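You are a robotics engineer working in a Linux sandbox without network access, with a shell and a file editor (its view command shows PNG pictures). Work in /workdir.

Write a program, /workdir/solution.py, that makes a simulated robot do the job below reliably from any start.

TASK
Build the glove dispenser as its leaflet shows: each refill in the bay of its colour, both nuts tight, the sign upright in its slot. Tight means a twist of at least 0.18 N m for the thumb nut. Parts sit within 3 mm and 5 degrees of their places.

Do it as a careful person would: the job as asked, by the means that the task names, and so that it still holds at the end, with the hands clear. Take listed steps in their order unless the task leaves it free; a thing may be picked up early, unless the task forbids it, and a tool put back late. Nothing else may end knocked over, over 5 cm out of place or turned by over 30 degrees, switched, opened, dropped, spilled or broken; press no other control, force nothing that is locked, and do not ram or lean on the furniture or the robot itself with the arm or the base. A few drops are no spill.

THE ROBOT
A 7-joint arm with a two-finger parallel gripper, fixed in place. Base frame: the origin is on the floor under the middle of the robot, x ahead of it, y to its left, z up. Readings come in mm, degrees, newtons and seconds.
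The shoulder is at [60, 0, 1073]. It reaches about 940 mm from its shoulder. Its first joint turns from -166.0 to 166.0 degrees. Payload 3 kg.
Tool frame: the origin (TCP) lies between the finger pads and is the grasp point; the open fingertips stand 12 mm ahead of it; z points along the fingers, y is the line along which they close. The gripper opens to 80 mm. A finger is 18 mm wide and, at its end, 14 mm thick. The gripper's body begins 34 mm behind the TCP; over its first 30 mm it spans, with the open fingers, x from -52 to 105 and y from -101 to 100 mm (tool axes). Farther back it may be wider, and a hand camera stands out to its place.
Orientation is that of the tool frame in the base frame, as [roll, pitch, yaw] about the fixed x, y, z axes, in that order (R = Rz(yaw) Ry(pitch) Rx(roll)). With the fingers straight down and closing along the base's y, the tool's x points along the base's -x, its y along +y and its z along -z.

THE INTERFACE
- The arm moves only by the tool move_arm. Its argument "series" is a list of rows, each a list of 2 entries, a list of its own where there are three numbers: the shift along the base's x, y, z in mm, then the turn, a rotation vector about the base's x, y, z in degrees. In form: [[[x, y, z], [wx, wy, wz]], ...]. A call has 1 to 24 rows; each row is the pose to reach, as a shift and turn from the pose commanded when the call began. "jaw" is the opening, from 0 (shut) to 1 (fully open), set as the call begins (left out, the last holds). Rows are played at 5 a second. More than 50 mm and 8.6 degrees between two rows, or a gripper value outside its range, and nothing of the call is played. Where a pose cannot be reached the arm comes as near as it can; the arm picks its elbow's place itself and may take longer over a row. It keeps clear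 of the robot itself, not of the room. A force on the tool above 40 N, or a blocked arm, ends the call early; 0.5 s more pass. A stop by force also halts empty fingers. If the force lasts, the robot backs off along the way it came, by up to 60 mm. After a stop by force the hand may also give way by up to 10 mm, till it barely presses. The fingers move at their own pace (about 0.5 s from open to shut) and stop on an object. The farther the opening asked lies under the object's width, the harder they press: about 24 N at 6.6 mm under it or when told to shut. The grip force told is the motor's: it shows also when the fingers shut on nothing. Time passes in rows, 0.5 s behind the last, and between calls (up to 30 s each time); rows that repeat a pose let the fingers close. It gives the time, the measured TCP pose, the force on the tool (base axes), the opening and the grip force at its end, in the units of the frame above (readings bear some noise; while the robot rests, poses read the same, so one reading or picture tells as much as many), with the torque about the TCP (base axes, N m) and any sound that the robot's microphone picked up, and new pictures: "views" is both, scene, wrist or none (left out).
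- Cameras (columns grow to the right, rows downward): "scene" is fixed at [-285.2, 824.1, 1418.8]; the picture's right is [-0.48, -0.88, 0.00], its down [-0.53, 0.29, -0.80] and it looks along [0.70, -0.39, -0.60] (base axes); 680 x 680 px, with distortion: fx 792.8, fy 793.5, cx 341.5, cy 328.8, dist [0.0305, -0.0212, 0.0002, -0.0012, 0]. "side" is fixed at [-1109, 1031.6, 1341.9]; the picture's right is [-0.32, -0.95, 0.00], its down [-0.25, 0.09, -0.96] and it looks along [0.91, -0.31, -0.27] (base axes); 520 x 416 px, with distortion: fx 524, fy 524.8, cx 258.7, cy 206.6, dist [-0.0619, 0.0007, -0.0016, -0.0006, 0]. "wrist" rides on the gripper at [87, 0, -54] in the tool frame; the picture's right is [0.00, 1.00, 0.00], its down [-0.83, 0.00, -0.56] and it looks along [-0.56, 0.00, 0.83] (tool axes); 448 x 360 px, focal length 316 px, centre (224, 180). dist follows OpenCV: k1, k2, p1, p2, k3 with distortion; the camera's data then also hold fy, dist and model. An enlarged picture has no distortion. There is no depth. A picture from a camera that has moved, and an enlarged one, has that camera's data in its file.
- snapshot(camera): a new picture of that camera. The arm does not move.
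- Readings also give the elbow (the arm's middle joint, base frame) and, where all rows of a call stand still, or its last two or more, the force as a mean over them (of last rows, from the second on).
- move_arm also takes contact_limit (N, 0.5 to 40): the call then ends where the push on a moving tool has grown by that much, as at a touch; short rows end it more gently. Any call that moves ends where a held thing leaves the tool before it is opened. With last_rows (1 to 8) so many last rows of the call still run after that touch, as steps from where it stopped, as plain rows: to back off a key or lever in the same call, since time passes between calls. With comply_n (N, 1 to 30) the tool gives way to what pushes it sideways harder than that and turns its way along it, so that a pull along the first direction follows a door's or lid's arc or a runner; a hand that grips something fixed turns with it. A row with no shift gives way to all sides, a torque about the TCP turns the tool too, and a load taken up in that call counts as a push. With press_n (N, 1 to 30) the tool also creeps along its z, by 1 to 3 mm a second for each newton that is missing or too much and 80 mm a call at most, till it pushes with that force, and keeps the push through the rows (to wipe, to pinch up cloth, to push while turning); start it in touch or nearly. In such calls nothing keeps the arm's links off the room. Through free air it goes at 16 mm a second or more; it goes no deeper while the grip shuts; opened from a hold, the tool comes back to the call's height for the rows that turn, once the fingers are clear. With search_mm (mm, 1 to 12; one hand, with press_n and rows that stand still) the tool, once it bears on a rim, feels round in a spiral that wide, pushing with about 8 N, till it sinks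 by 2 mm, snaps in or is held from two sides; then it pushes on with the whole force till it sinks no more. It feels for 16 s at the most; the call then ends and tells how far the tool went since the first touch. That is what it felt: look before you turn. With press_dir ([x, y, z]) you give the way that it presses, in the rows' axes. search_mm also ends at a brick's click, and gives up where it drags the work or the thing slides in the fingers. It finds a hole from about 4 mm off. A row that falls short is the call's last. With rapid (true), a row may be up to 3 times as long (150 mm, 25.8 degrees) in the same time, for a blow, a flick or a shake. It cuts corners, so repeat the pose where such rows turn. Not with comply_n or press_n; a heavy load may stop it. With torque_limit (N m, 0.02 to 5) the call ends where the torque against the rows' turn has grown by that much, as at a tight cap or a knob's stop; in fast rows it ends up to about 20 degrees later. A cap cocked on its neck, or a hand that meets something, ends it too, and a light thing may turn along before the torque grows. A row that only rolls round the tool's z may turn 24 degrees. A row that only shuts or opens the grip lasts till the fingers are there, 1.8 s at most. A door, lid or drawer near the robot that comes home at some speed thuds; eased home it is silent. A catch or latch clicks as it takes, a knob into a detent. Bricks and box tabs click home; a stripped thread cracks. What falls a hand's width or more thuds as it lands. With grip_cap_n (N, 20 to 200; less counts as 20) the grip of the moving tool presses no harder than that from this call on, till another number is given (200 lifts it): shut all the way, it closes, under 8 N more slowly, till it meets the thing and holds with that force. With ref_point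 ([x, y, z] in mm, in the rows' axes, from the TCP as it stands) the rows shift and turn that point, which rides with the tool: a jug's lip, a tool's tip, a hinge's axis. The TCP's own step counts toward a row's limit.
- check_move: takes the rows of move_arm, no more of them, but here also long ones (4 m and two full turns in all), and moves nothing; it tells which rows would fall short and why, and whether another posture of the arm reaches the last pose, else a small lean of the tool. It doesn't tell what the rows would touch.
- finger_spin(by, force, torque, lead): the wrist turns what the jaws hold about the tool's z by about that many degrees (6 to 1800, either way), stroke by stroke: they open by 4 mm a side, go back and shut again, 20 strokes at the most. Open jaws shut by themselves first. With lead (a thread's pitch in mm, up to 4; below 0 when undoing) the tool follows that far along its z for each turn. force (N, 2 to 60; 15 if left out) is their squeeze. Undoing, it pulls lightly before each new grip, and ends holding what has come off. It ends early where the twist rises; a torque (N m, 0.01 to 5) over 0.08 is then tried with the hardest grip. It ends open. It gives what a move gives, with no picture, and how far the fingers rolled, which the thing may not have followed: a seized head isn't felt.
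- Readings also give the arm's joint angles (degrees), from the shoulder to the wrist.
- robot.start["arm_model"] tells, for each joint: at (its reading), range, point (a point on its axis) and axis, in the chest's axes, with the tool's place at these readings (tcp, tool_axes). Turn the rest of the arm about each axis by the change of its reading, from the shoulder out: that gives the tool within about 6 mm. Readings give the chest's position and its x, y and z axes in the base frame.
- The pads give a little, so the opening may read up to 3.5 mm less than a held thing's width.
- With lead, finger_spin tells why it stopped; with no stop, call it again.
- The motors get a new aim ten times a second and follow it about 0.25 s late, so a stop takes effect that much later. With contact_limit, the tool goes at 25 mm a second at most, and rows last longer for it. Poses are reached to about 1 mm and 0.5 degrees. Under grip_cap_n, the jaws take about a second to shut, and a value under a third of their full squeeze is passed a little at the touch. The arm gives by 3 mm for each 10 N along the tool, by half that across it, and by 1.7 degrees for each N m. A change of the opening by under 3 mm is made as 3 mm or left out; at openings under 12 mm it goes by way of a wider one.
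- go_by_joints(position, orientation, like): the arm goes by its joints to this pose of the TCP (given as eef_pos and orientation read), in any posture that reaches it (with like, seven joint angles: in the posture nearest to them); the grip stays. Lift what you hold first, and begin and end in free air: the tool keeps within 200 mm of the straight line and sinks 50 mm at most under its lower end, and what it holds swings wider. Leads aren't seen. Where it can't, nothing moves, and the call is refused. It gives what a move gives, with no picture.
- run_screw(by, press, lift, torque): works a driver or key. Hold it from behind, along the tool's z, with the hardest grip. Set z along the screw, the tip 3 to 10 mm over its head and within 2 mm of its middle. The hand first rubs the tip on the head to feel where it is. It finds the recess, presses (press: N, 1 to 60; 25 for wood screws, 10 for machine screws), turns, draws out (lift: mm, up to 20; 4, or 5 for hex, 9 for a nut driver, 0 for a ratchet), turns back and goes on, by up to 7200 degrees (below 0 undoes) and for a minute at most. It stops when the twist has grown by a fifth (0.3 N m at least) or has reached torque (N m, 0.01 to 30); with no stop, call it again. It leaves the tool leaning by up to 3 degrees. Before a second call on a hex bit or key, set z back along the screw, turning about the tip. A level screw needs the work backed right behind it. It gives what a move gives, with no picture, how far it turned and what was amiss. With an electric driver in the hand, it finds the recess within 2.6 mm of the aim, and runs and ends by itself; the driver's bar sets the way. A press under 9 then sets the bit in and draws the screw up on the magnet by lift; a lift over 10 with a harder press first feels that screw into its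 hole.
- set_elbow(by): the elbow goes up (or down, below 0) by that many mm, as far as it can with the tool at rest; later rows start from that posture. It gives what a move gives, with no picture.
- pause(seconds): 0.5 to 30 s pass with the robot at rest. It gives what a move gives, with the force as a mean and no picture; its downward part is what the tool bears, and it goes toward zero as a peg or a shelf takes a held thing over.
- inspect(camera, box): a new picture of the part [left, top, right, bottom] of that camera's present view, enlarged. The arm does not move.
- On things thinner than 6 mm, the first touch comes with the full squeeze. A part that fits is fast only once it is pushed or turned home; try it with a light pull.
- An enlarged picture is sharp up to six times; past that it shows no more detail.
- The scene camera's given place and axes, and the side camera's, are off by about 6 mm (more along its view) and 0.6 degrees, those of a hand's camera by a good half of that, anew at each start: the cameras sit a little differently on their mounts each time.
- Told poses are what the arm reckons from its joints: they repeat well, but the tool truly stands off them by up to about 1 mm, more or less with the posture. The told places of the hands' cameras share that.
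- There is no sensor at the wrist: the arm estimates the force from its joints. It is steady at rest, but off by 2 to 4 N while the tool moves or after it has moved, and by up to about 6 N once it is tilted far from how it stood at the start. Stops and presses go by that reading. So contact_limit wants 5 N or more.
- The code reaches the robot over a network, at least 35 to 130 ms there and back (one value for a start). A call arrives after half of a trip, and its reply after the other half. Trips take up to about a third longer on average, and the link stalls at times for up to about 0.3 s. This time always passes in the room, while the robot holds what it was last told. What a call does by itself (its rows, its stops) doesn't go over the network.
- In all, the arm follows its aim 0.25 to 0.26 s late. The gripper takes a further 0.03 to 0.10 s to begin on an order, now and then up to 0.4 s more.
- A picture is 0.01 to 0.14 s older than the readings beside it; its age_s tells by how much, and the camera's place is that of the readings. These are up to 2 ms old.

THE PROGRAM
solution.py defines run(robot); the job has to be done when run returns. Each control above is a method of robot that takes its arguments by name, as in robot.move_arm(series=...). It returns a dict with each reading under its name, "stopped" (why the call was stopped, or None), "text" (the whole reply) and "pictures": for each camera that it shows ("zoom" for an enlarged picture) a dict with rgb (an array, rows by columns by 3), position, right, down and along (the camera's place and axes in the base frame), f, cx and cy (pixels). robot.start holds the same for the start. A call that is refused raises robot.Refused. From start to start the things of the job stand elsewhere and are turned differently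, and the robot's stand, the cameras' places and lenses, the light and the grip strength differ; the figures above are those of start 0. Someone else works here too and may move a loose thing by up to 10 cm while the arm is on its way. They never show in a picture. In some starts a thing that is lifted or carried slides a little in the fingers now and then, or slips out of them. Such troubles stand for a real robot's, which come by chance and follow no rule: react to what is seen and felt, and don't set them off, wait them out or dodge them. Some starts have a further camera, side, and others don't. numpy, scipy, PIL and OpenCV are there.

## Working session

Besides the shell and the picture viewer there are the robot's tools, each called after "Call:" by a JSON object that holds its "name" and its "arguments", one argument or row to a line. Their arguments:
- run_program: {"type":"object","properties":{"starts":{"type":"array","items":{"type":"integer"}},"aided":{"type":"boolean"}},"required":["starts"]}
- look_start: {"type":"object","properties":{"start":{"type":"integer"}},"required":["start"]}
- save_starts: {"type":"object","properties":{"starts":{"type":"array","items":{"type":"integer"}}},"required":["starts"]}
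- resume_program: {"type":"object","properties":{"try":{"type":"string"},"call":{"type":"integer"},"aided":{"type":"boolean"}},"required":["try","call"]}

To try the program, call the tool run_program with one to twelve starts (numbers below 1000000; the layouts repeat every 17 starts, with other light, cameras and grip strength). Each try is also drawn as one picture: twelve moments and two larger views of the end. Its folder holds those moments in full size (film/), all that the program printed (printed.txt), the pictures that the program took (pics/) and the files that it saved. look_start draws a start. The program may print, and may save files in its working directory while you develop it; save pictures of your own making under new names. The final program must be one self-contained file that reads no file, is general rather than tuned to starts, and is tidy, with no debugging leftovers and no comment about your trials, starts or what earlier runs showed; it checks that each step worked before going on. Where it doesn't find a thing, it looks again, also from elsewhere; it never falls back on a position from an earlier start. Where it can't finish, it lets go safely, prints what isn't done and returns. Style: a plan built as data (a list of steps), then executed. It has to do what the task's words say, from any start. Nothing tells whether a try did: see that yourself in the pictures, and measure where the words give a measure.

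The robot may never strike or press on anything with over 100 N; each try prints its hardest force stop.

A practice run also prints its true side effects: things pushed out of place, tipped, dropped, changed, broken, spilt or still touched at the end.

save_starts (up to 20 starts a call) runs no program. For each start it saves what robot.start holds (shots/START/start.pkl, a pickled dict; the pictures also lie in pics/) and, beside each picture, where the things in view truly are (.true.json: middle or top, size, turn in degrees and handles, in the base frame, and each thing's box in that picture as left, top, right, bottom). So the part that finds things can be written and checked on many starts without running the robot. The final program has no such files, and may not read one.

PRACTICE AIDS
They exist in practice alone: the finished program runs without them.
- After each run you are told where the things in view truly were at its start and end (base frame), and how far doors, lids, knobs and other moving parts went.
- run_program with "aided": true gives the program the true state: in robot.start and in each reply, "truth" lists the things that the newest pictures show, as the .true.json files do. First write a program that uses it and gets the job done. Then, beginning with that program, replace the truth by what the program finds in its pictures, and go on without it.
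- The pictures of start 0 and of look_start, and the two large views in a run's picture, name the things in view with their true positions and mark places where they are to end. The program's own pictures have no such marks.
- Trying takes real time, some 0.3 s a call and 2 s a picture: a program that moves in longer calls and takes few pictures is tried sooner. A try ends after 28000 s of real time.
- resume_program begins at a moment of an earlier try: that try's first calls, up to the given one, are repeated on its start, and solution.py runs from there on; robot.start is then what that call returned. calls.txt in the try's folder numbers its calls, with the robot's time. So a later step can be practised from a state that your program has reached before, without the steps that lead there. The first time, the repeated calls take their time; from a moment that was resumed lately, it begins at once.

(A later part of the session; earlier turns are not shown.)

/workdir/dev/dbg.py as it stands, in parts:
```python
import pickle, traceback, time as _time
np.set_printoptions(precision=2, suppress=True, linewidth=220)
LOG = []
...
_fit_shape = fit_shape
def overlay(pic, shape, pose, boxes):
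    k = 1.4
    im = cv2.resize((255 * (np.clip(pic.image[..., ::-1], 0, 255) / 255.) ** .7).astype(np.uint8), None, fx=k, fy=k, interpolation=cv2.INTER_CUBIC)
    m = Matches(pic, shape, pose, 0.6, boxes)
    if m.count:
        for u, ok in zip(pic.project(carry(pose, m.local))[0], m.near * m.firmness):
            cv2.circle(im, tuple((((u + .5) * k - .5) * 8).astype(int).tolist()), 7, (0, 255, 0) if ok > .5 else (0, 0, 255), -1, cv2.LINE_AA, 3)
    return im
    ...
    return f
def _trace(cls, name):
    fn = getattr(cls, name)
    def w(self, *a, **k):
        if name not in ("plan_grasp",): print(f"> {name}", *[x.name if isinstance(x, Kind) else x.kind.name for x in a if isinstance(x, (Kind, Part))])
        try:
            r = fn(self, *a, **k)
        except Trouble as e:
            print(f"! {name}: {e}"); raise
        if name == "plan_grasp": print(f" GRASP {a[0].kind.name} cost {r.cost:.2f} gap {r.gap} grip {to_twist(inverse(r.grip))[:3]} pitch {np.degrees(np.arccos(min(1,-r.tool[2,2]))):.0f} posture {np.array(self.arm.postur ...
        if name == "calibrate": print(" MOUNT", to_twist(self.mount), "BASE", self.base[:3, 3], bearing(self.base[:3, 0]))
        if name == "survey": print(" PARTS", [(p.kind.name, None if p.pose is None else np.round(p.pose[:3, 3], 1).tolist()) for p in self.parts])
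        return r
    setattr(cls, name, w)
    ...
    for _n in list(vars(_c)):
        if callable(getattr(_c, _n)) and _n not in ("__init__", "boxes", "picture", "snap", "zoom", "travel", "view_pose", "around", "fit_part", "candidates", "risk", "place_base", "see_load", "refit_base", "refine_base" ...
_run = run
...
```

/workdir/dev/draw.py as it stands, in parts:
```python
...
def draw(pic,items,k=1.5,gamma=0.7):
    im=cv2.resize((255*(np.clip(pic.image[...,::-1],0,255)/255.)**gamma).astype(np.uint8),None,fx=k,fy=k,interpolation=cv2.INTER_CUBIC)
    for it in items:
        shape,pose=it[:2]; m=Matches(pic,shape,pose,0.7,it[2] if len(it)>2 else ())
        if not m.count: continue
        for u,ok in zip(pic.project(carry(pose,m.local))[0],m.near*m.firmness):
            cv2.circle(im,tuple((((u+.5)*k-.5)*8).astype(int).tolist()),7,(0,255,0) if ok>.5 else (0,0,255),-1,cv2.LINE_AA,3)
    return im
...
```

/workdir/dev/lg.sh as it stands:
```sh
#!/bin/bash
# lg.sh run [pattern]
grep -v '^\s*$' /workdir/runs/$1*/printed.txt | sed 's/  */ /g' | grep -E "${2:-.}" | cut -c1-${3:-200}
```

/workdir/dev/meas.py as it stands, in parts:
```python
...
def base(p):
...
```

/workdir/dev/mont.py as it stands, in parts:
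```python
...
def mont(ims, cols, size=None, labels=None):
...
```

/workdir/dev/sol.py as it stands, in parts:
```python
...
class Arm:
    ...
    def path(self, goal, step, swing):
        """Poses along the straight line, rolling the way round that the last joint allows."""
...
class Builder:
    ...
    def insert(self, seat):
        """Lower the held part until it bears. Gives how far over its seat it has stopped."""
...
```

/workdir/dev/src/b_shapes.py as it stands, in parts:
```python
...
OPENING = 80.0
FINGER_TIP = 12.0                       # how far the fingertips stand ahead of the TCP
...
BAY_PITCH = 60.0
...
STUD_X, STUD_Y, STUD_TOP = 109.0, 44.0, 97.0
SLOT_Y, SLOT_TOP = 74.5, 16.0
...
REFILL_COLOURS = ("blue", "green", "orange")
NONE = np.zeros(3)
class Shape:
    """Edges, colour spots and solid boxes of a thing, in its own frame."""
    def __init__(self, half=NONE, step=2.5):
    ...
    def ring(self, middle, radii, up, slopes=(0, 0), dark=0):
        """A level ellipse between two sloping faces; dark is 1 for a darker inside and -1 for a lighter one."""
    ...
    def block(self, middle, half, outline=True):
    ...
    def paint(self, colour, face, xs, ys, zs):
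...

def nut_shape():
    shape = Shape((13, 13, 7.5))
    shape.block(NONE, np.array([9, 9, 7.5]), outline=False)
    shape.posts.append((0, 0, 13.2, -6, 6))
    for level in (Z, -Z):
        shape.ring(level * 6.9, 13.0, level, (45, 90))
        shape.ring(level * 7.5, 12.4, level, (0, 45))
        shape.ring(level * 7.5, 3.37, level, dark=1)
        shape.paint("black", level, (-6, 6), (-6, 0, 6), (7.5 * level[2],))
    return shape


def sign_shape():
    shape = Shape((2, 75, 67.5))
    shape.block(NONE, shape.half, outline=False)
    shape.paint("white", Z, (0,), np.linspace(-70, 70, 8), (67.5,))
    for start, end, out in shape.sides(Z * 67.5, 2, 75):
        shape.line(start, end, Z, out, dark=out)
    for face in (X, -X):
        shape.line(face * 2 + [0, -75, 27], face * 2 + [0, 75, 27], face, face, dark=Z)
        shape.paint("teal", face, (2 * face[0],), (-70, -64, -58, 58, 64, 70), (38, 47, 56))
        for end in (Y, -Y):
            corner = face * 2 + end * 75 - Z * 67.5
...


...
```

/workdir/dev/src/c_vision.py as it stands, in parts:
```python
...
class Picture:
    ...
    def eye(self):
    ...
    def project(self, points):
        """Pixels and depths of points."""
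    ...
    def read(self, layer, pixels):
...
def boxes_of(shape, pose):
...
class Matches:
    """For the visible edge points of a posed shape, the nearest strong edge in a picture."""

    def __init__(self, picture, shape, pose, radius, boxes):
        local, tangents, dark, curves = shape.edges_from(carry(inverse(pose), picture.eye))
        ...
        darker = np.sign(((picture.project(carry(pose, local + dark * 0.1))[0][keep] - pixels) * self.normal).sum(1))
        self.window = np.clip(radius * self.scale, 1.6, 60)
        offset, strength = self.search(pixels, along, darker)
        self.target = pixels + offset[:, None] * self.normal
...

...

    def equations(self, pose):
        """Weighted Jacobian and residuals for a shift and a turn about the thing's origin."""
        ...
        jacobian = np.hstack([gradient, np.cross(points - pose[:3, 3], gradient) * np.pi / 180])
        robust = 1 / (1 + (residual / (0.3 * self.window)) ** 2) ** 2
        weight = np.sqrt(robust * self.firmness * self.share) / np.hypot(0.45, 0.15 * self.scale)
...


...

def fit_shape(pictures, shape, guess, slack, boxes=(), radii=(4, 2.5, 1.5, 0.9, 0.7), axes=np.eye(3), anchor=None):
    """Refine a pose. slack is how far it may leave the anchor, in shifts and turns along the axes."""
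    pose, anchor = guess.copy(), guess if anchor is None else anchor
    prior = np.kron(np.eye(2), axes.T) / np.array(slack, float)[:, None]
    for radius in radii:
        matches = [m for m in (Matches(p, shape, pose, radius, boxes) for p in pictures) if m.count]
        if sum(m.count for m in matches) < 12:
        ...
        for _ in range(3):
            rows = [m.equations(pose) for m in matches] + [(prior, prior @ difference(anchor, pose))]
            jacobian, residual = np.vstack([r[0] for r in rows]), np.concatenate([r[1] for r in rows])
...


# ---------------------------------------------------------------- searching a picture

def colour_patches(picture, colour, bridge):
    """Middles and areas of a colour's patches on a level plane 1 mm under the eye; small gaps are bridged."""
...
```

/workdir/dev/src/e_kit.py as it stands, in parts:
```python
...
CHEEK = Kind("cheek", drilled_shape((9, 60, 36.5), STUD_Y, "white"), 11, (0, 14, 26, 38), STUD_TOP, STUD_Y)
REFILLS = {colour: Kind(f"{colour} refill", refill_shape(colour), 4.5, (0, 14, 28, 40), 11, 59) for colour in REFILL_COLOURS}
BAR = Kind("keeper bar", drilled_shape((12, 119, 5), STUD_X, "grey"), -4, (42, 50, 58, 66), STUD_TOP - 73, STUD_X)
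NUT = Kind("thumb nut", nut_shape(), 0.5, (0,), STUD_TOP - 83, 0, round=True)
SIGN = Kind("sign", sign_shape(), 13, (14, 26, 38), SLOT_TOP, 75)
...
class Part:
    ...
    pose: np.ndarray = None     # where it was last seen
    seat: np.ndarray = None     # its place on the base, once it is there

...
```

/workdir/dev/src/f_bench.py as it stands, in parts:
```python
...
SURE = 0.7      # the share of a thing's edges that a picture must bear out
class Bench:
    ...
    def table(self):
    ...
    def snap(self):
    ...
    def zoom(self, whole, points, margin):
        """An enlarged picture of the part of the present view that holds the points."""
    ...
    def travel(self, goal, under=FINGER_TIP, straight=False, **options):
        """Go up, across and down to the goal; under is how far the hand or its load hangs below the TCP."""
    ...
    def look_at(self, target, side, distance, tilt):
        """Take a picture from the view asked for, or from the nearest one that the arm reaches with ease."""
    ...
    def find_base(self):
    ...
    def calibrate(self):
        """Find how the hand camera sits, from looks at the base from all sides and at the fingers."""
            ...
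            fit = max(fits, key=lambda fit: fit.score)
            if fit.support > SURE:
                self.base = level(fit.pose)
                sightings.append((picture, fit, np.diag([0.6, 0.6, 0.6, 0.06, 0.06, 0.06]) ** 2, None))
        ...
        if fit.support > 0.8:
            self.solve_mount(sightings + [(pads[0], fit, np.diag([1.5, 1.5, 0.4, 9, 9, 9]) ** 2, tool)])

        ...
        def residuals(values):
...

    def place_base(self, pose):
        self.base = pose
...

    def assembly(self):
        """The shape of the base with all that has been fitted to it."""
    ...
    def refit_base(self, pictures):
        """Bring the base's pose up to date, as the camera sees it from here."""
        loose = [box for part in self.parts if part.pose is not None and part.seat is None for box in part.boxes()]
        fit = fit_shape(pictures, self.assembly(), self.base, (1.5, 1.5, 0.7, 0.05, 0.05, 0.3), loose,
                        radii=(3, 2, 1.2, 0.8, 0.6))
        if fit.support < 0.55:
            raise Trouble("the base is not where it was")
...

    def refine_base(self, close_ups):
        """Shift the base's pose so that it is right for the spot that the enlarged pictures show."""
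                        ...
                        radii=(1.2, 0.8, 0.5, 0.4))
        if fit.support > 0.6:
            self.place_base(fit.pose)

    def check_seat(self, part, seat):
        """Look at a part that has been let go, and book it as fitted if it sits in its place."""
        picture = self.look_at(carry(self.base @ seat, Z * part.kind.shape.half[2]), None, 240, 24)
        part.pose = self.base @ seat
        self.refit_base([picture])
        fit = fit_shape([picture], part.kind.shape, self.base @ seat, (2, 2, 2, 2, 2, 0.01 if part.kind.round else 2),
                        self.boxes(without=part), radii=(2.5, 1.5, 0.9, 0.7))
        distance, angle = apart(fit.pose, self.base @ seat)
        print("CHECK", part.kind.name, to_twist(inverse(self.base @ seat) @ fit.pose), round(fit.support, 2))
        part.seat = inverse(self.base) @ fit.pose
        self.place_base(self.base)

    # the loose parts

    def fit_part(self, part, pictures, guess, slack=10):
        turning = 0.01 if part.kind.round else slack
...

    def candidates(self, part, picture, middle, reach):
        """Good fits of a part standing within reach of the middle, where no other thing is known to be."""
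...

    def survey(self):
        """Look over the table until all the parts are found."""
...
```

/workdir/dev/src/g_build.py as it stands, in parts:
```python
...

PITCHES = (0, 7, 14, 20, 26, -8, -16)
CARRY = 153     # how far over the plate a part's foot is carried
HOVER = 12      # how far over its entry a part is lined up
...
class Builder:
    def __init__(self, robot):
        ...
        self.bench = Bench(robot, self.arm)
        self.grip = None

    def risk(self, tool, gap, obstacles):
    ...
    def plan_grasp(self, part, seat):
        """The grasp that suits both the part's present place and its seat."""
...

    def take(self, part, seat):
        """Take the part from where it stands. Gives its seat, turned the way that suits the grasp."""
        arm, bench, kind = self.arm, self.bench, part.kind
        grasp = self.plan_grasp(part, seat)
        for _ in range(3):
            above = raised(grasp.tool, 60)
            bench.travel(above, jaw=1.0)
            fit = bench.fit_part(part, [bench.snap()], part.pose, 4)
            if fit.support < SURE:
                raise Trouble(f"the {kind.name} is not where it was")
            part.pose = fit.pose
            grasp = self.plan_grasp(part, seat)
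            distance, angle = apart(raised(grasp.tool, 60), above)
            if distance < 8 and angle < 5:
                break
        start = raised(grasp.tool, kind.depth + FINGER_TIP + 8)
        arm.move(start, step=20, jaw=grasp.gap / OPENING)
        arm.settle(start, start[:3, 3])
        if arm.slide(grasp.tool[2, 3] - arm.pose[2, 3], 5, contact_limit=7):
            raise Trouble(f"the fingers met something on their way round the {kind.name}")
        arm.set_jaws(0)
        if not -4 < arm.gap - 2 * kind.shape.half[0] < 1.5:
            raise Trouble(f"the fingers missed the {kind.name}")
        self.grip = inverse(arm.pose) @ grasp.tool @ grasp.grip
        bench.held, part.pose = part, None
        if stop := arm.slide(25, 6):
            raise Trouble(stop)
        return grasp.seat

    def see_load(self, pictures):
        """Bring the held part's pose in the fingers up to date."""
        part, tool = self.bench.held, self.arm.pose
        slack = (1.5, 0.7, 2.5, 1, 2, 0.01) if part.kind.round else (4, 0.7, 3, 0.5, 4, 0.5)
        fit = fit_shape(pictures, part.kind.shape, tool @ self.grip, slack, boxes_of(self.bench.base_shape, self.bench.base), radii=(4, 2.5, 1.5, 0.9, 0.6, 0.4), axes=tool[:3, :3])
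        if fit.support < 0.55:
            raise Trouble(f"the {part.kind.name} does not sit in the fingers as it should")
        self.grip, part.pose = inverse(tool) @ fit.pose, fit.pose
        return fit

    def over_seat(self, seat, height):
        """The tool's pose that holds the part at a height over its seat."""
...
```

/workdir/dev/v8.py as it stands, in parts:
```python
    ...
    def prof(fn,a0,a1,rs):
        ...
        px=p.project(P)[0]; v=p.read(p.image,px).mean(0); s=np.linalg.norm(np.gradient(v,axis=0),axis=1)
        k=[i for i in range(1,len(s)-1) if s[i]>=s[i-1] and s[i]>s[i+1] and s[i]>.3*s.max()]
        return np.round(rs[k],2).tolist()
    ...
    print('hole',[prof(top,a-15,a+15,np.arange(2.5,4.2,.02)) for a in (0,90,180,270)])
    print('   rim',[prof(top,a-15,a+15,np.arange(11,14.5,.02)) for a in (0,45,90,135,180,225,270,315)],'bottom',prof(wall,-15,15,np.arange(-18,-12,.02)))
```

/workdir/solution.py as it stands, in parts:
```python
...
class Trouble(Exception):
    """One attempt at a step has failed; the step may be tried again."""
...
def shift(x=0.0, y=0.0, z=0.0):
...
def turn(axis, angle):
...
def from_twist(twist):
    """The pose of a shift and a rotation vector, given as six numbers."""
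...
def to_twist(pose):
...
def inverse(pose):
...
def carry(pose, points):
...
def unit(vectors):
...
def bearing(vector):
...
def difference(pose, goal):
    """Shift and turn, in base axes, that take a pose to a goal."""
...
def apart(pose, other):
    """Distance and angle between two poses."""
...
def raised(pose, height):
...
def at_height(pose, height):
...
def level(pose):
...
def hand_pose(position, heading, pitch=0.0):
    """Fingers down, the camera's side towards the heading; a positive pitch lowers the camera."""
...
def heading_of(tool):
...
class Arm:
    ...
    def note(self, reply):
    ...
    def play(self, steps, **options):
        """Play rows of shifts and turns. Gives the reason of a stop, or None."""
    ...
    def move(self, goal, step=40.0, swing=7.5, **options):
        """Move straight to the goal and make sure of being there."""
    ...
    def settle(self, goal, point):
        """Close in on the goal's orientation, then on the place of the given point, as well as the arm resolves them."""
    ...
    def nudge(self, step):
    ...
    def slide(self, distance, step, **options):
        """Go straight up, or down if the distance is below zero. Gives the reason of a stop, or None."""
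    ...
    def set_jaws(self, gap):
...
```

```bash
cd /workdir; dev/lg.sh 017 "." 260 | grep -n -m1 -B12 -A8 "hardest at" | cut -c1-260; python - <<'EOF'
import sys; sys.path.insert(0,'dev')
from mont import *
r='runs/017_start0/fit%03d.jpg'
cv2.imwrite('v/a.png',np.vstack([cv2.imread(r%n) for n in (87,80,62)]))
EOF
```

```text
265- #183 t221 move_a 2 [[0.0, 0.0, 0.0], [0.0, -0.0, -0.2]] -> [474.1, 437.6, 814.5] F[1.8, 0.3, -1.0] g39.7/24.1 q7 14.8 ez 1294 
266- #184 t222 move_a 2 [[0.0, 0.0, 0.0], [0.0, -0.0, -0.2]] -> [474.1, 437.6, 814.3] F[2.0, 0.4, -1.2] g39.7/24.2 q7 15.2 ez 1294 
267-AIM [ 0.22 0.09 14.9 0.07 0.02 -0.17]
268- #185 t223 move_a 5 [[-0.0, -0.0, -10.0], [0.0, 0.0, 0.0]] {'contact_limit': 10} -> [474.2, 437.7, 804.7] F[1.1, -0.2, -0.5] g39.7/23.7 q7 15.5 ez 1289 
269-OFF [ 0.23 -0.03 5.3 0.07 0.02 -0.17]
270- #186 t224 move_a 3 [[-0.0, -0.0, -8.3], [0.0, 0.0, 0.0]] {'contact_limit': 10} -> [474.4, 437.8, 798.7] F[0.0, -2.1, 3.0] g39.7/24.0 q7 15.6 ez 1286 
271-OFF [ 0.23 -0.23 -0.7 0.07 -0.08 -0.17]
272- FIT53 see_load<insert sup 0.98 col 0.89 seen 0.62 moved [-0.08 -0.18 0.19 -0.2 0.04 0.09] at [474.01 438.16 766.87] yaw 133.09 sd [0.12 0.11 0.16 0.17 0.17 0.15]
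273-OFF [ 0.15 -0.42 -0.51 -0.13 -0.04 -0.09]
274-orange refill height -0.5108803270424005
275-> let_go
276- #188 t225 move_a 2 [[0.0, 0.0, 0.0], [0.0, 0.0, 0.0]] {'jaw': 0.57} -> [474.5, 437.8, 798.4] F[1.1, 0.0, -0.3] g48.9/0.1 q7 15.5 ez 1285 stopped in row 2: the force on the tool passed its limit at 40 N (the readings are from after the stop); the commanded
277: TEXT mean force: [0.05, -2.19, 5.08] | wrist_torque: [0.04, 0.11, -0.04] | stops so far: 1, the hardest at 40 N | stopped in row 2: the force on the tool passed its limit at 40 N (the readings are from after the stop); the commanded pose is now the measur
278- #189 t227 move_a 5 [[0.0, 0.0, 40.0], [0.0, 0.0, 0.0]] -> [474.8, 437.1, 838.6] F[0.5, -0.1, -1.5] g48.9/0.1 q7 14.0 ez 1306 
279-> check_seat orange refill
280- #190 t228 move_a 2 [[0.0, 0.0, 52.7], [0.0, 0.0, 0.0]] -> [474.0, 437.6, 891.4] F[0.4, 0.0, -1.2] g48.9/0.0 q7 12.2 ez 1329 
281- #191 t229 move_a 2 [[-15.1, -15.9, 62.5], [-6.8, 7.6, -0.0]] {'jaw': 1.0} -> [459.0, 421.2, 953.6] F[0.7, -0.4, 0.3] g79.9/0.1 q7 8.8 ez 1345 
282- FIT54 refit_base<check_seat sup 0.82 col 1.00 seen 0.54 moved [ 0.81 0.89 -0.3 0.02 0. -0.26] at [434.02 481.57 731.02] yaw -47.08 sd [0.05 0.06 0.11 0.04 0.04 0.03]
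283- FIT55 check_seat<w sup 0.87 col 0.99 seen 0.91 moved [ 0.32 -0.14 -0.96 0.14 0.11 0.02] at [474.68 437.92 766.12] yaw 132.93 sd [0.26 0.25 0.5 0.35 0.35 0.21]
284-CHECK orange refill [ 0.32 -0.14 -0.96 0.14 0.11 0.02] 0.87
285-> fit keeper bar
```

View /workdir/v/a.png

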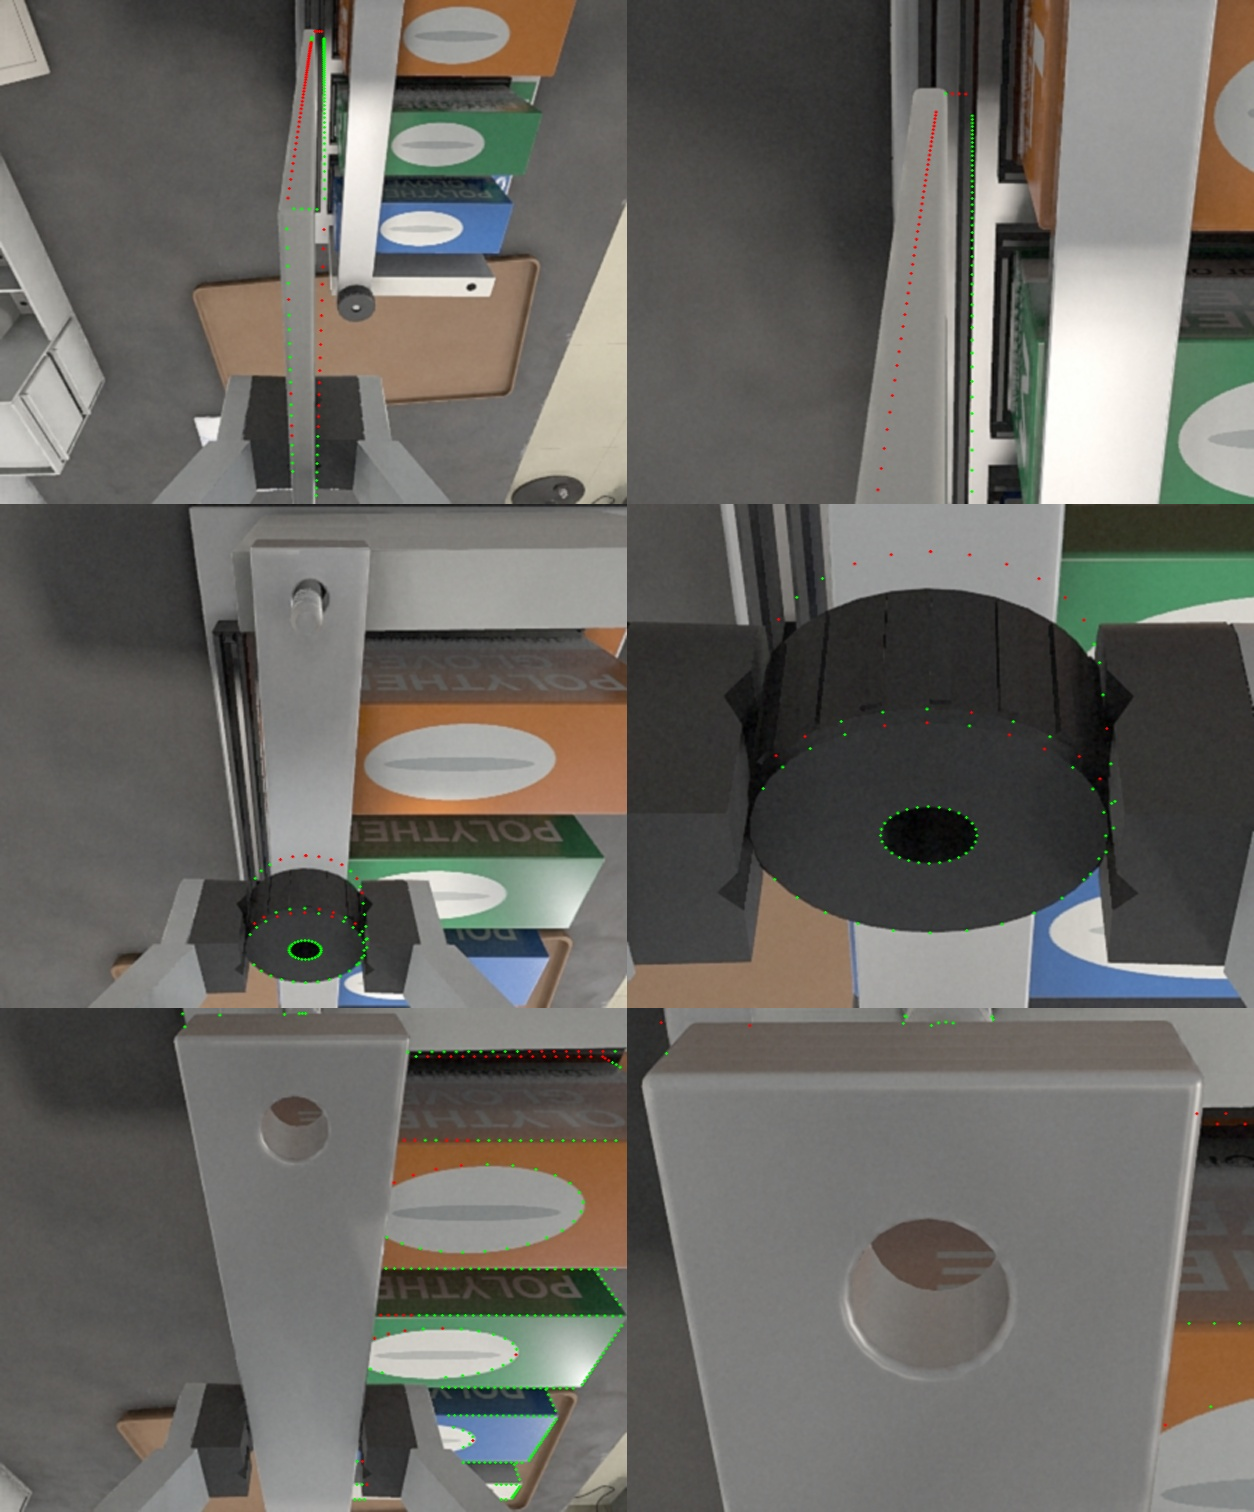

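```bash
cd /workdir && sed -i "s/np.arange(-18,-12,.02)/np.arange(-14,-8,.04)/; s/>.3\*s.max()/>.7*s.max()/" dev/v8.py && python dev/v8.py | grep -o "bottom.*"; ls runs/017_start0/pics/*.png | tail -32 | xargs -n1 basename | tr '\n' ' '; python - <<'EOF'
import sys; sys.path.insert(0,'dev')
from mont import *
import glob
fs=sorted(glob.glob('runs/017_start0/pics/*_zoom.png'))[-11:-2]
ims=[(255*(cv2.imread(f)/255.)**.6).astype(np.uint8) for f in fs]
cv2.imwrite('v/a.png',mont(ims,3,labels=[f[-12:-9] for f in fs]))
EOF
```

```text
bottom [-10.92, -10.8, -10.64, -10.52]
bottom [-10.64]
bottom [-10.6]
bottom [-10.68]
bottom [-10.8]
bottom [-10.68]
282_wrist.png 283_zoom.png 284_zoom.png 286_wrist.png 287_zoom.png 288_zoom.png 293_wrist.png 296_wrist.png 297_zoom.png 300_wrist.png 301_zoom.png 304_wrist.png 305_zoom.png 310_wrist.png 313_wrist.png 322_wrist.png 323_zoom.png 324_zoom.png 327_wrist.png 328_zoom.png 329_zoom.png 334_wrist.png 337_wrist.png 338_zoom.png 341_wrist.png 342_zoom.png 345_wrist.png 346_zoom.png 351_wrist.png 353_wrist.png 367_wrist.png 368_zoom.png 
```

View /workdir/v/a.png

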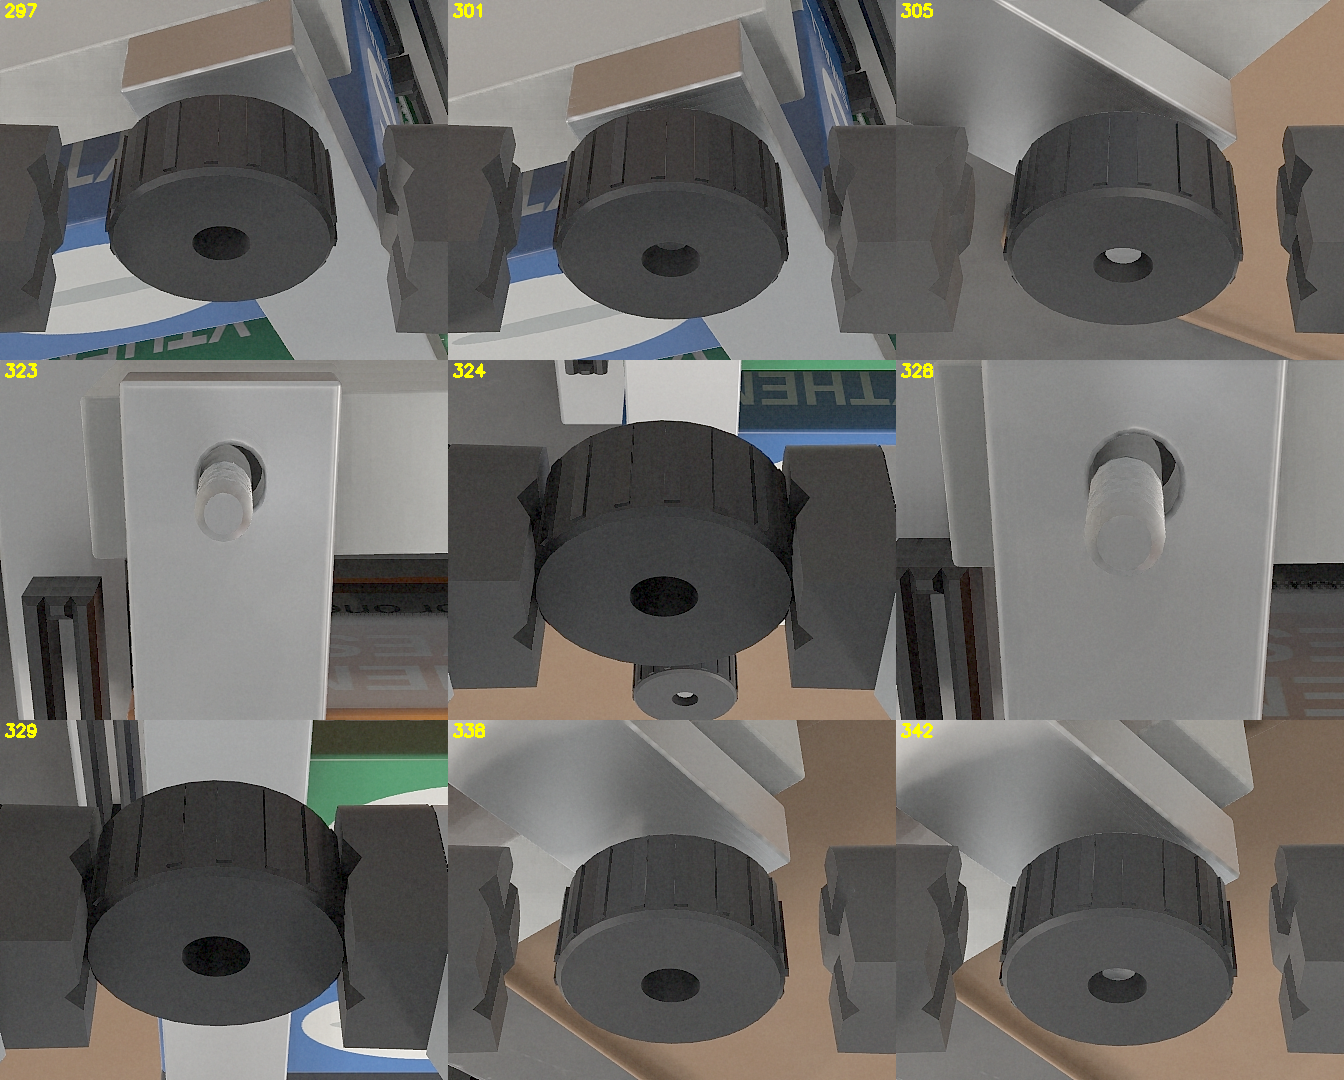

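```bash
cd /workdir && python - <<'EOF'
def sub(f,a,b,n=1):
    s=open(f).read(); assert a in s,(f,a); open(f,'w').write(s.replace(a,b,n))
def cut(f,a,b,new):
    s=open(f).read(); i=s.index(a); j=s.index(b,i) if b else len(s); open(f,'w').write(s[:i]+new+s[j:])
f='dev/src/b_shapes.py'
cut(f,"def nut_shape","def sign_shape",'''def nut_shape():
    shape = Shape((13, 13, 7.5))
    shape.block(Z * 1.9, np.array([9, 9, 5.6]), outline=False)
    shape.posts.append((0, 0, 13.2, -2, 6))
    for up, height in ((Z, 7.5), (-Z, -3.75)):
        shape.ring(Z * height - up * 0.6, 13.0, up, (45, 90))
        shape.ring(Z * height, 12.4, up, (0, 45))
        shape.ring(up * 7.5, 3.37, up, dark=1)
        shape.paint("black", up, (-6, 6), (-6, 0, 6), (height,))
    return shape


''')
f='dev/src/c_vision.py'
sub(f,"def __init__(self, picture, shape, pose, radius, boxes):","def __init__(self, picture, shape, pose, boxes, radius, doubt=np.eye(6) * 9):")
sub(f,"        self.window = np.clip(radius * self.scale, 1.6, 60)\n","""        possible = 2.5 * np.linalg.norm(self.sensitivity(pose)[1] @ doubt, axis=1) + 0.3 * self.scale
        self.window = np.clip(np.minimum(radius * self.scale, possible), 1.6, 60)
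""")
cut(f,"    def equations","        robust =",'''    def sensitivity(self, pose):
        """The points' pixels, and how they move across their edges with a shift and a turn of the thing."""
        points = carry(pose, self.local)
        pixels, depth = self.picture.project(points)
        inward = -((pixels - self.picture.middle) * self.normal).sum(1)
        gradient = np.column_stack([self.normal * self.picture.focus, inward]) / depth[:, None]
        gradient = gradient @ self.picture.camera[:3, :3].T
        return pixels, np.hstack([gradient, np.cross(points - pose[:3, 3], gradient) * np.pi / 180])

    def equations(self, pose):
        """Weighted Jacobian and residuals."""
        pixels, jacobian = self.sensitivity(pose)
        residual = ((pixels - self.target) * self.normal).sum(1)
''')
sub(f,"Matches(p, shape, pose, radius, boxes) for p","Matches(p, shape, pose, boxes, radius, np.linalg.inv(prior)) for p")
sub(f,"radii=(4, 2.5, 1.5, 0.9, 0.7), axes=np.eye(3), anchor=None):","radii=(4, 2.5, 1.5, 0.9, 0.6), axes=np.eye(3)):")
sub(f,"how far it may leave the anchor,","how far it may leave the guess,")
sub(f,"    pose, anchor = guess.copy(), guess if anchor is None else anchor\n","    pose = guess.copy()\n")
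sub(f,"difference(anchor, pose)","difference(guess, pose)")
sub(f,"""

# ---------------------------------------------------------------- searching a picture""",'''

def best_fit(guesses, fit, enough):
    """The best of the fits from several guesses; the search ends at one that is borne out well enough."""
    fits = []
    for guess in guesses:
        fits.append(fit(guess))
        if fits[-1].support > enough:
            break
    return max(fits, key=lambda found: found.support + 0.03 * (found is fits[0]))


def near(pose, step):
    """A pose and its neighbours on the table."""
    return [pose @ shift(x, y) for x, y in itertools.product((0, step, -step), repeat=2)]


# ---------------------------------------------------------------- searching a picture''')
f='dev/src/f_bench.py'
sub(f,"np.diag([1.5, 1.5, 0.4, 9, 9, 9])","np.diag([0.6, 0.6, 0.4, 9, 9, 9])")
sub(f,"    def place_base",'''    def centre_camera(self, offset):
        """Correct the mount by how far off the tool's middle a gripped part seemed to be."""
        self.mount = inverse(self.lens) @ shift(y=-offset) @ self.lens @ self.mount

    def place_base''')
cut(f,"        fit = fit_shape(pictures, self.assembly()","        if fit.support < 0.55",'''        shape = self.assembly()
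        fit = best_fit(near(self.base, 4), lambda guess: fit_shape(
            pictures, shape, guess, (1.5, 1.5, 0.7, 0.05, 0.05, 0.3), loose, radii=(3, 2, 1.2, 0.8, 0.6)), 0.75)
''')
sub(f,"        if fit.support > 0.6:\n            self.place_base","        if fit.support > SURE:\n            self.place_base")
cut(f,"    def check_seat","    # the loose parts",'''    def check_seat(self, part, seat):
        """Look at a part that has been let go, and book it as fitted if it sits in its place."""
        picture = self.look_at(carry(self.base @ seat, Z * part.kind.shape.half[2]), None, 240, 24)
        part.pose = self.base @ seat
        self.refit_base([picture])
        slack = (1.5, 1.5, 1.5, 1, 1, 0.01 if part.kind.round else 1)
        fit = fit_shape([picture], part.kind.shape, self.base @ seat, slack, self.boxes(without=part))
        distance, angle = apart(fit.pose, self.base @ seat)
        if fit.support < 0.6 or distance > 2.8 or angle > 3:
            part.pose = None
            raise Trouble(f"the {part.kind.name} does not sit in its place")
        part.seat = at_height(level(inverse(self.base) @ fit.pose), seat[2, 3])
        self.place_base(self.base)

''')
sub(f,'''    def survey(self):''','''    def find_again(self, part, last):
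        """Look for a part round the place where it last was, then all over the table."""
        part.pose = None
        target = np.r_[last[:2], self.table]
        for side, distance in ((0, 380), (75, 380), (-75, 380)):
            for fit in self.candidates(part, self.look_at(target, side, distance, 16), target, 170)[:1]:
                part.pose = fit.pose
                return
        self.survey()

    def survey(self):''')
f='dev/src/e_kit.py'
sub(f,"nut_shape(), 0.5,","nut_shape(), -2,")
sub(f,"    seat: np.ndarray = None ","    last: np.ndarray = None     # where to look for it first, once it has gone missing\n    seat: np.ndarray = None ")
f='dev/src/g_build.py'
cut(f,"    def take",None,'''    def take(self, part, seat):
        """Take the part from where it stands. Gives its seat, turned the way that suits the grasp."""
        arm, bench, kind = self.arm, self.bench, part.kind
        grasp = self.plan_grasp(part, seat)
        for _ in range(3):
            above = raised(grasp.tool, 60)
            bench.travel(above, jaw=1.0)
            self.see_loose(part)
            grasp = self.plan_grasp(part, seat)
            distance, angle = apart(raised(grasp.tool, 60), above)
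            if distance < 15 and angle < 11:
                break
        clear = kind.depth + FINGER_TIP + 8
        arm.move(raised(grasp.tool, clear), step=20, jaw=grasp.gap / OPENING)
        hold = inverse(level(part.pose)) @ grasp.tool
        self.see_loose(part)
        tool = level(part.pose) @ hold
        arm.settle(raised(tool, clear), tool[:3, 3] + Z * clear)
        if arm.slide(tool[2, 3] - arm.pose[2, 3], 5, contact_limit=7):
            raise Trouble(f"the fingers met something on their way round the {kind.name}")
        arm.set_jaws(0)
        if not -4 < arm.gap - 2 * kind.shape.half[0] < 1.5:
            raise Trouble(f"the fingers missed the {kind.name}")
        self.grip = from_twist(to_twist(inverse(arm.pose) @ tool) * IN_PAD_PLANE) @ grasp.grip
        bench.held, part.pose = part, None
        if stop := arm.slide(25, 6):
            raise Trouble(stop)
        return grasp.seat

    def see_loose(self, part):
        """Make sure that a part still stands where it was, and bring its pose up to date."""
        bench = self.bench
        pictures = [bench.snap()]
        if part.kind.round:
            pictures.append(bench.zoom(pictures[0], [part.pose[:3, 3]], 60))
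        fit = best_fit(near(part.pose, 4), lambda guess: bench.fit_part(part, pictures, guess, 4), 0.8)
        if fit.support < SURE or fit.colour < 0.6:
            part.pose, part.last = None, part.pose[:3, 3]
            raise Trouble(f"the {part.kind.name} is not where it was")
        part.pose = fit.pose

    def see_load(self, pictures):
        """Bring the held part's pose in the fingers up to date."""
        bench, part, tool = self.bench, self.bench.held, self.arm.pose
        side = 0.4 if self.centred else 1.5
        slack = (2, side, 2, 0.5, 3, 0.01) if part.kind.round else (4, side, 3, 0.35, 4, 0.25)
        slips = sorted(itertools.product((0, 7, -7), (0, 6, -6), (0, 6, -6, 12, -12)), key=np.linalg.norm)
        boxes = boxes_of(bench.base_shape, bench.base)
        fit = best_fit((tool @ shift(x, 0, z) @ turn(Y, pitch) @ self.grip for x, z, pitch in slips), lambda guess: fit_shape(
            pictures, part.kind.shape, guess, slack, boxes, (4, 2.5, 1.5, 0.9, 0.6, 0.4), tool[:3, :3]), 0.72)
        if fit.support < 0.55:
            raise Trouble(f"the {part.kind.name} does not sit in the fingers as it should")
        self.grip, part.pose = inverse(tool) @ fit.pose, fit.pose

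    def centre_camera(self):
        """The first part in the fingers shows where the tool's middle truly is."""
        self.see_load([self.bench.snap()])
        offset = carry(self.grip, inverse(self.grip)[:3, 3] * [0, 1, 1])[1]
        self.bench.centre_camera(offset)
        self.grip, self.centred = shift(y=-offset) @ self.grip, True

    def over_seat(self, seat, height):
        """The tool's pose that holds the part at a height over its seat."""
        return self.bench.base @ raised(seat, height) @ inverse(self.grip)

    def off_seat(self, seat):
        """The held part's shift and turn from its seat, in the seat's axes."""
        return to_twist(inverse(self.bench.base @ seat) @ self.arm.pose @ self.grip)

    def viewing_pose(self, seat, height, entry):
        """Over the seat, but held back or aside so that the camera sees the entry past the part."""
        kind, tool = self.bench.held.kind, self.over_seat(seat, height)
        if kind is BAR:
            return tool @ shift(y=26 * np.sign((self.bench.base[:3, 3] - entry) @ tool[:3, 1]))
        camera = tool @ self.bench.lens
        sight, forward = camera[:3, :3] @ [0, -0.46, 1], unit(tool[:3, 0] * [1, 1, 0])
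        back = (camera[:3, 3] + sight * (entry[2] - camera[2, 3]) / sight[2] - entry) @ forward
        return shift(*(-np.clip(back, 0, 60 if kind.round else 25) * forward)) @ tool

    def line_up(self, seat):
        """Bring the held part near its entry, by looks at it and at the base from two heights."""
        arm, bench, kind = self.arm, self.bench, self.bench.held.kind
        foot = -Z * kind.shape.half[2]
        mark = foot + Y * kind.mark * np.sign(self.grip[0, 1])
        for low, height in enumerate((CARRY - carry(seat, foot)[2], kind.entry + HOVER)):
            entry = carry(bench.base @ raised(seat, kind.entry), mark)
            bench.travel(self.viewing_pose(seat, height, entry), under=carry(self.grip, foot)[2] + 5, straight=low)
            if not self.centred:
                self.centre_camera()
            whole = bench.snap()
            if kind.round or kind is BAR:
                close = bench.zoom(whole, [entry], 45)
                own = bench.zoom(whole, [carry(arm.pose @ self.grip, mark - foot)], 70)
            else:
                close = own = bench.zoom(whole, [entry, carry(arm.pose @ self.grip, mark)], 50)
            self.see_load([whole, own])
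            bench.refit_base([whole, close])
        bench.refine_base([close])

    def insert(self, seat):
        """Lower the held part until it bears; where it catches on a rim, feel round."""
        arm, bench, kind = self.arm, self.bench, self.bench.held.kind
        home = THREAD if kind.round else 0
        goal = self.over_seat(seat, kind.entry + 4)
        arm.move(raised(goal, 5), step=15, swing=3)
        arm.slide(goal[2, 3] - arm.pose[2, 3], 4)
        arm.settle(goal, carry(goal @ self.grip, -Z * kind.shape.half[2]))
        caught = arm.slide(-9, 2, contact_limit=TOUCH)
        for _ in range(5):
            height = self.off_seat(seat)[2] - home
            if not caught and height > -2:
                arm.slide(-height - 3, 4 if height > 15 else 2, contact_limit=TOUCH)
            whole = bench.snap()
            self.see_load([whole, bench.zoom(whole, [arm.pose[:3, 3]], 70)] if kind.round else [whole])
            off = self.off_seat(seat)
            if off[2] - home < 2 and np.linalg.norm(off[:2]) < 3.5 and (kind.round or np.linalg.norm(off[3:]) < 2):
                return
            if np.linalg.norm(off[3:5]) > 8 or off[2] - home < -3:
                break
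            arm.play([np.zeros(6)] * 5, press_n=10, search_mm=3, press_dir=[0, 0, -1])
            caught = self.off_seat(seat)[2] - home < 1
        raise Trouble(f"the {kind.name} does not go into its place")

    def let_go(self):
        """Open in two short steps, so that the fingers do not swing out against a neighbour."""
        arm, part = self.arm, self.bench.held
        arm.set_jaws(arm.gap - 1)
        arm.set_jaws(2 * part.kind.shape.half[0] + (12 if part.kind.round else 4))
        part.pose, self.bench.held = arm.pose @ self.grip, None

    def centre_on(self, nut, seat):
        """Set the open fingers round a nut on its stud. Gives the nut's height over its seat."""
        arm, bench = self.arm, self.bench
        self.see_loose(nut)
        tool = hand_pose(carry(nut.pose, Z * (NUT.shape.half[2] - NUT.depth)), heading_of(arm.pose))
        arm.move(tool, step=5)
        arm.settle(tool, tool[:3, 3])
        return (inverse(bench.base @ seat) @ nut.pose)[2, 3]

    def tighten(self, nut, seat):
        """Spin a nut down its stud until it takes the full twist."""
        arm = self.arm
        for _ in range(8):
            height = self.centre_on(nut, seat)
            print("HEIGHT", height)
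            before = arm.pose[2, 3]
            stop = arm.note(self.robot.finger_spin(by=1800, lead=1.0, torque=TWIST))
            nut.pose = raised(nut.pose, arm.pose[2, 3] - before)
            if stop and "twist" in stop:
                print("HEIGHT", self.centre_on(nut, seat))
                return
        raise Trouble("the thumb nut does not come tight")

    def choose(self, kind, seat):
        """The loose part of a kind that is easiest to bring to the seat."""
        bench = self.bench
        loose = [part for part in bench.parts if part.kind is kind and part.seat is None]
        for part in loose:
            if part.pose is None:
                bench.find_again(part, part.last if part.last is not None else bench.base[:3, 3])
        found = [part for part in loose if part.pose is not None]
        if not found:
            raise Trouble(f"the {kind.name} is nowhere to be seen")
        return min(found, key=lambda part: self.plan_grasp(part, seat).cost)

    def fit(self, kind, seat):
        """One attempt at bringing a part to its seat."""
        bench = self.bench
        if bench.held is None:
            self.seat = self.take(self.choose(kind, seat), seat)
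        part, seat = bench.held, self.seat
        self.line_up(seat)
        self.insert(seat)
        self.let_go()
        if kind.round:
            self.tighten(part, seat)
        self.arm.slide(40, 8)
        bench.check_seat(part, seat)

    def recover(self):
        """After a trouble, get clear and take stock of what the fingers hold."""
        arm, bench = self.arm, self.bench
        arm.play([np.zeros(6)])
        part = bench.held
        if part is not None and arm.gap < 2 * part.kind.shape.half[0] - 3.5:
            part.pose, part.last, bench.held = None, arm.pose[:3, 3], None
        if bench.held is None and arm.reply["finger_force"] > 5:
            arm.set_jaws(arm.gap + 12)
        under = FINGER_TIP if bench.held is None else carry(self.grip, -Z * part.kind.shape.half[2])[2] + 5
        arm.slide(max(5, bench.table + 160 + under - arm.pose[2, 3]), 8)


def run(robot):
    builder = Builder(robot)
    bench = builder.bench
    bench.find_base()
    bench.calibrate()
    bench.survey()
    plan = [(CHEEK, shift(x, 0, 36.5)) for x in (-STUD_X, STUD_X)]
    plan += [(REFILLS[colour], shift(BAY_PITCH * (bench.colours.index(colour) - 1), 0, 36)) for colour in REFILL_COLOURS]
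    plan += [(BAR, shift(0, STUD_Y, 78) @ turn(Z, 90))] + [(NUT, shift(x, STUD_Y, 90.5)) for x in (-STUD_X, STUD_X)]
    plan += [(SIGN, shift(0, SLOT_Y, 67.5) @ turn(Z, 90))]
    for kind, seat in plan:
        for _ in range(3):
            try:
                builder.fit(kind, seat)
                break
            except Trouble:
                builder.recover()
        else:
            print("not done:", kind.name)
            return
    print("all done")
''')
sub(f,"        self.grip = None\n","        self.grip = self.seat = None\n        self.centred = False\n")
sub(f,"PITCHES =","""TOUCH = 10      # the push, in N, that ends a part's way down
TWIST = 0.35    # the twist, in N m, that the nuts are given
THREAD = 7      # how far over its seat a nut meets its thread
IN_PAD_PLANE = np.array([1, 0, 1, 0, 1, 0])
PITCHES =""")
f='dev/dbg.py'
sub(f,"Matches(pic, shape, pose, 0.6, boxes)","Matches(pic, shape, pose, boxes, 0.6)")
cut(f,"def fit_shape(pictures","def _trace",'''def fit_shape(pictures, shape, guess, slack, boxes=(), *a, **kw):
    f = _fit_shape(pictures, shape, guess, slack, boxes, *a, **kw); f.dbg = (pictures, shape, guess, boxes)
    who = sys._getframe(1).f_code.co_name
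    if who in ("refine_base", "check_seat"): show(f, who, 1)
    return f
def show(f, who, tries):
    pictures, shape, guess, boxes = f.dbg
    n = len(LOG); LOG.append(0)
    print(f" FIT{n} {who} x{tries} sup {f.support:.2f} col {f.colour:.2f} seen {f.seen:.2f} moved {to_twist(inverse(guess) @ f.pose)} at {f.pose[:3, 3]} yaw {bearing(f.pose[:3, 0]):.2f} sd {np.sqrt(np.diag(np.linalg.inv(f.information)))}")
    cv2.imwrite(f"fit{n:03d}.jpg", np.hstack([overlay(p, shape, f.pose, boxes) for p in pictures]))
_best_fit = best_fit
def best_fit(guesses, fit, enough):
    used = []
    def g(x): used.append(x); return fit(x)
    f = _best_fit(guesses, g, enough); f.dbg = (f.dbg[0], f.dbg[1], used[0], f.dbg[3])
    show(f, sys._getframe(1).f_code.co_name, len(used))
    return f
''')
sub(f,"import pickle,","import sys, pickle,")
sub(f,'''        if name == "calibrate":''','''        if name == "off_seat": print(" OFF", r)
        if name == "centre_camera" and cls is Bench: print(" CENTRE", a)
        if name == "calibrate":''')
sub(f,'if name not in ("plan_grasp",)','if name not in ("plan_grasp", "off_seat")')
sub(f,'"off_seat", "look_at"','"viewing_pose", "see_loose", "look_at"')
sub('dev/draw.py',"Matches(pic,shape,pose,0.7,it[2] if len(it)>2 else ())","Matches(pic,shape,pose,it[2] if len(it)>2 else (),0.7)")
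EOF
cat > dev/ex2.py <<'EOF'
_tighten = Builder.tighten
def tighten(self, nut, seat):
    _tighten(self, nut, seat); arm = self.arm
    def tq(tag):
        r = self.robot.pause(seconds=0.5); arm.note(r); print("TQ", tag, r["wrist_torque"], round(heading_of(arm.pose), 2), r["joint angles"][6], r["contact_force"])
    tq("open"); arm.nudge(np.r_[NONE, 0, 0, 5]); tq("open+5"); arm.nudge(np.r_[NONE, 0, 0, -5]); tq("open-5")
    arm.set_jaws(0); tq("shut")
    for k in range(6): arm.nudge(np.r_[NONE, 0, 0, -1]); tq(f"cw{k+1}")
    if seat[0, 3] < 0:
        for k in range(14): arm.nudge(np.r_[NONE, 0, 0, 1]); tq(f"ccw{k+1}")
    arm.set_jaws(38); tq("open")
    arm.note(self.robot.finger_spin(by=180, lead=1.0, torque=TWIST))
Builder.tighten = tighten
EOF
python dev/build.py dev/dbg.py dev/ex2.py && python -c "import ast;ast.parse(open('/workdir/solution.py').read())"
```

```text
(no output)
```

Call:
{"name": "run_program", "arguments": {
  "starts": [0],
  "aided": true
}}

```text
start 0: the program ran to its end; ended at 841 s after 463 calls; force stops 0; side effects: none; picture: runs/018_start0/film.png
truly, at the start (base frame, mm): dispenser base middle [435.0, 480.0, 774.0], turned -47.0 degrees; side cheek middle [195.0, 643.0, 760.0], turned -41.0 degrees; side cheek middle [255.0, 591.0, 760.0], turned -41.0 degrees; blue glove refill middle [277.0, 778.0, 760.0], turned -41.0 degrees; green glove refill middle [327.0, 735.0, 760.0], turned -41.0 degrees; orange glove refill middle [377.0, 692.0, 760.0], turned -41.0 degrees; keeper bar middle [622.0, 351.0, 729.0], turned 37.0 degrees; gloves sign middle [730.0, 315.0, 791.0], turned 37.0 degrees; thumb nut middle [626.0, 245.0, 731.0], turned -53.0 degrees; thumb nut middle [578.0, 209.0, 731.0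], turned -53.0 degrees
truly, at the end (base frame, mm): dispenser base middle [433.0, 481.0, 774.0], turned -47.0 degrees; side cheek middle [508.0, 401.0, 768.0], turned 133.0 degrees; side cheek middle [360.0, 561.0, 768.0], turned 133.0 degrees; blue glove refill middle [393.0, 526.0, 768.0], turned -47.0 degrees; green glove refill middle [433.0, 481.0, 768.0], turned -47.0 degrees; orange glove refill middle [474.0, 437.0, 768.0], turned -47.0 degrees; keeper bar middle [466.0, 510.0, 810.0], turned 132.0 degrees; gloves sign middle [489.0, 531.0, 800.0], turned 133.0 degrees; thumb nut middle [539.0, 430.0, 822.0], turned -23.0 degrees; thumb nut middle [392.0, 591.0, 822.0], turned -60.0 degrees; dispenser fittings tray middle [650.0, 314.0, 729.0], turned -53.0 degrees; refill tray middle [276.0, 676.0, 725.0], turned -41.0 degrees; glove dispenser leaflet middle [862.0, 561.0, 853.0], turned -45.0 degrees
truly, parts that move: upper organiser drawer slides from 0 (shut) to 145 (open) mm: 0 at the start, 0 to 0 on the way, 0 at the end; lower organiser drawer slides from 0 (shut) to 145 (open) mm: 0 at the start, 0 to 0 on the way, 0 at the end
```

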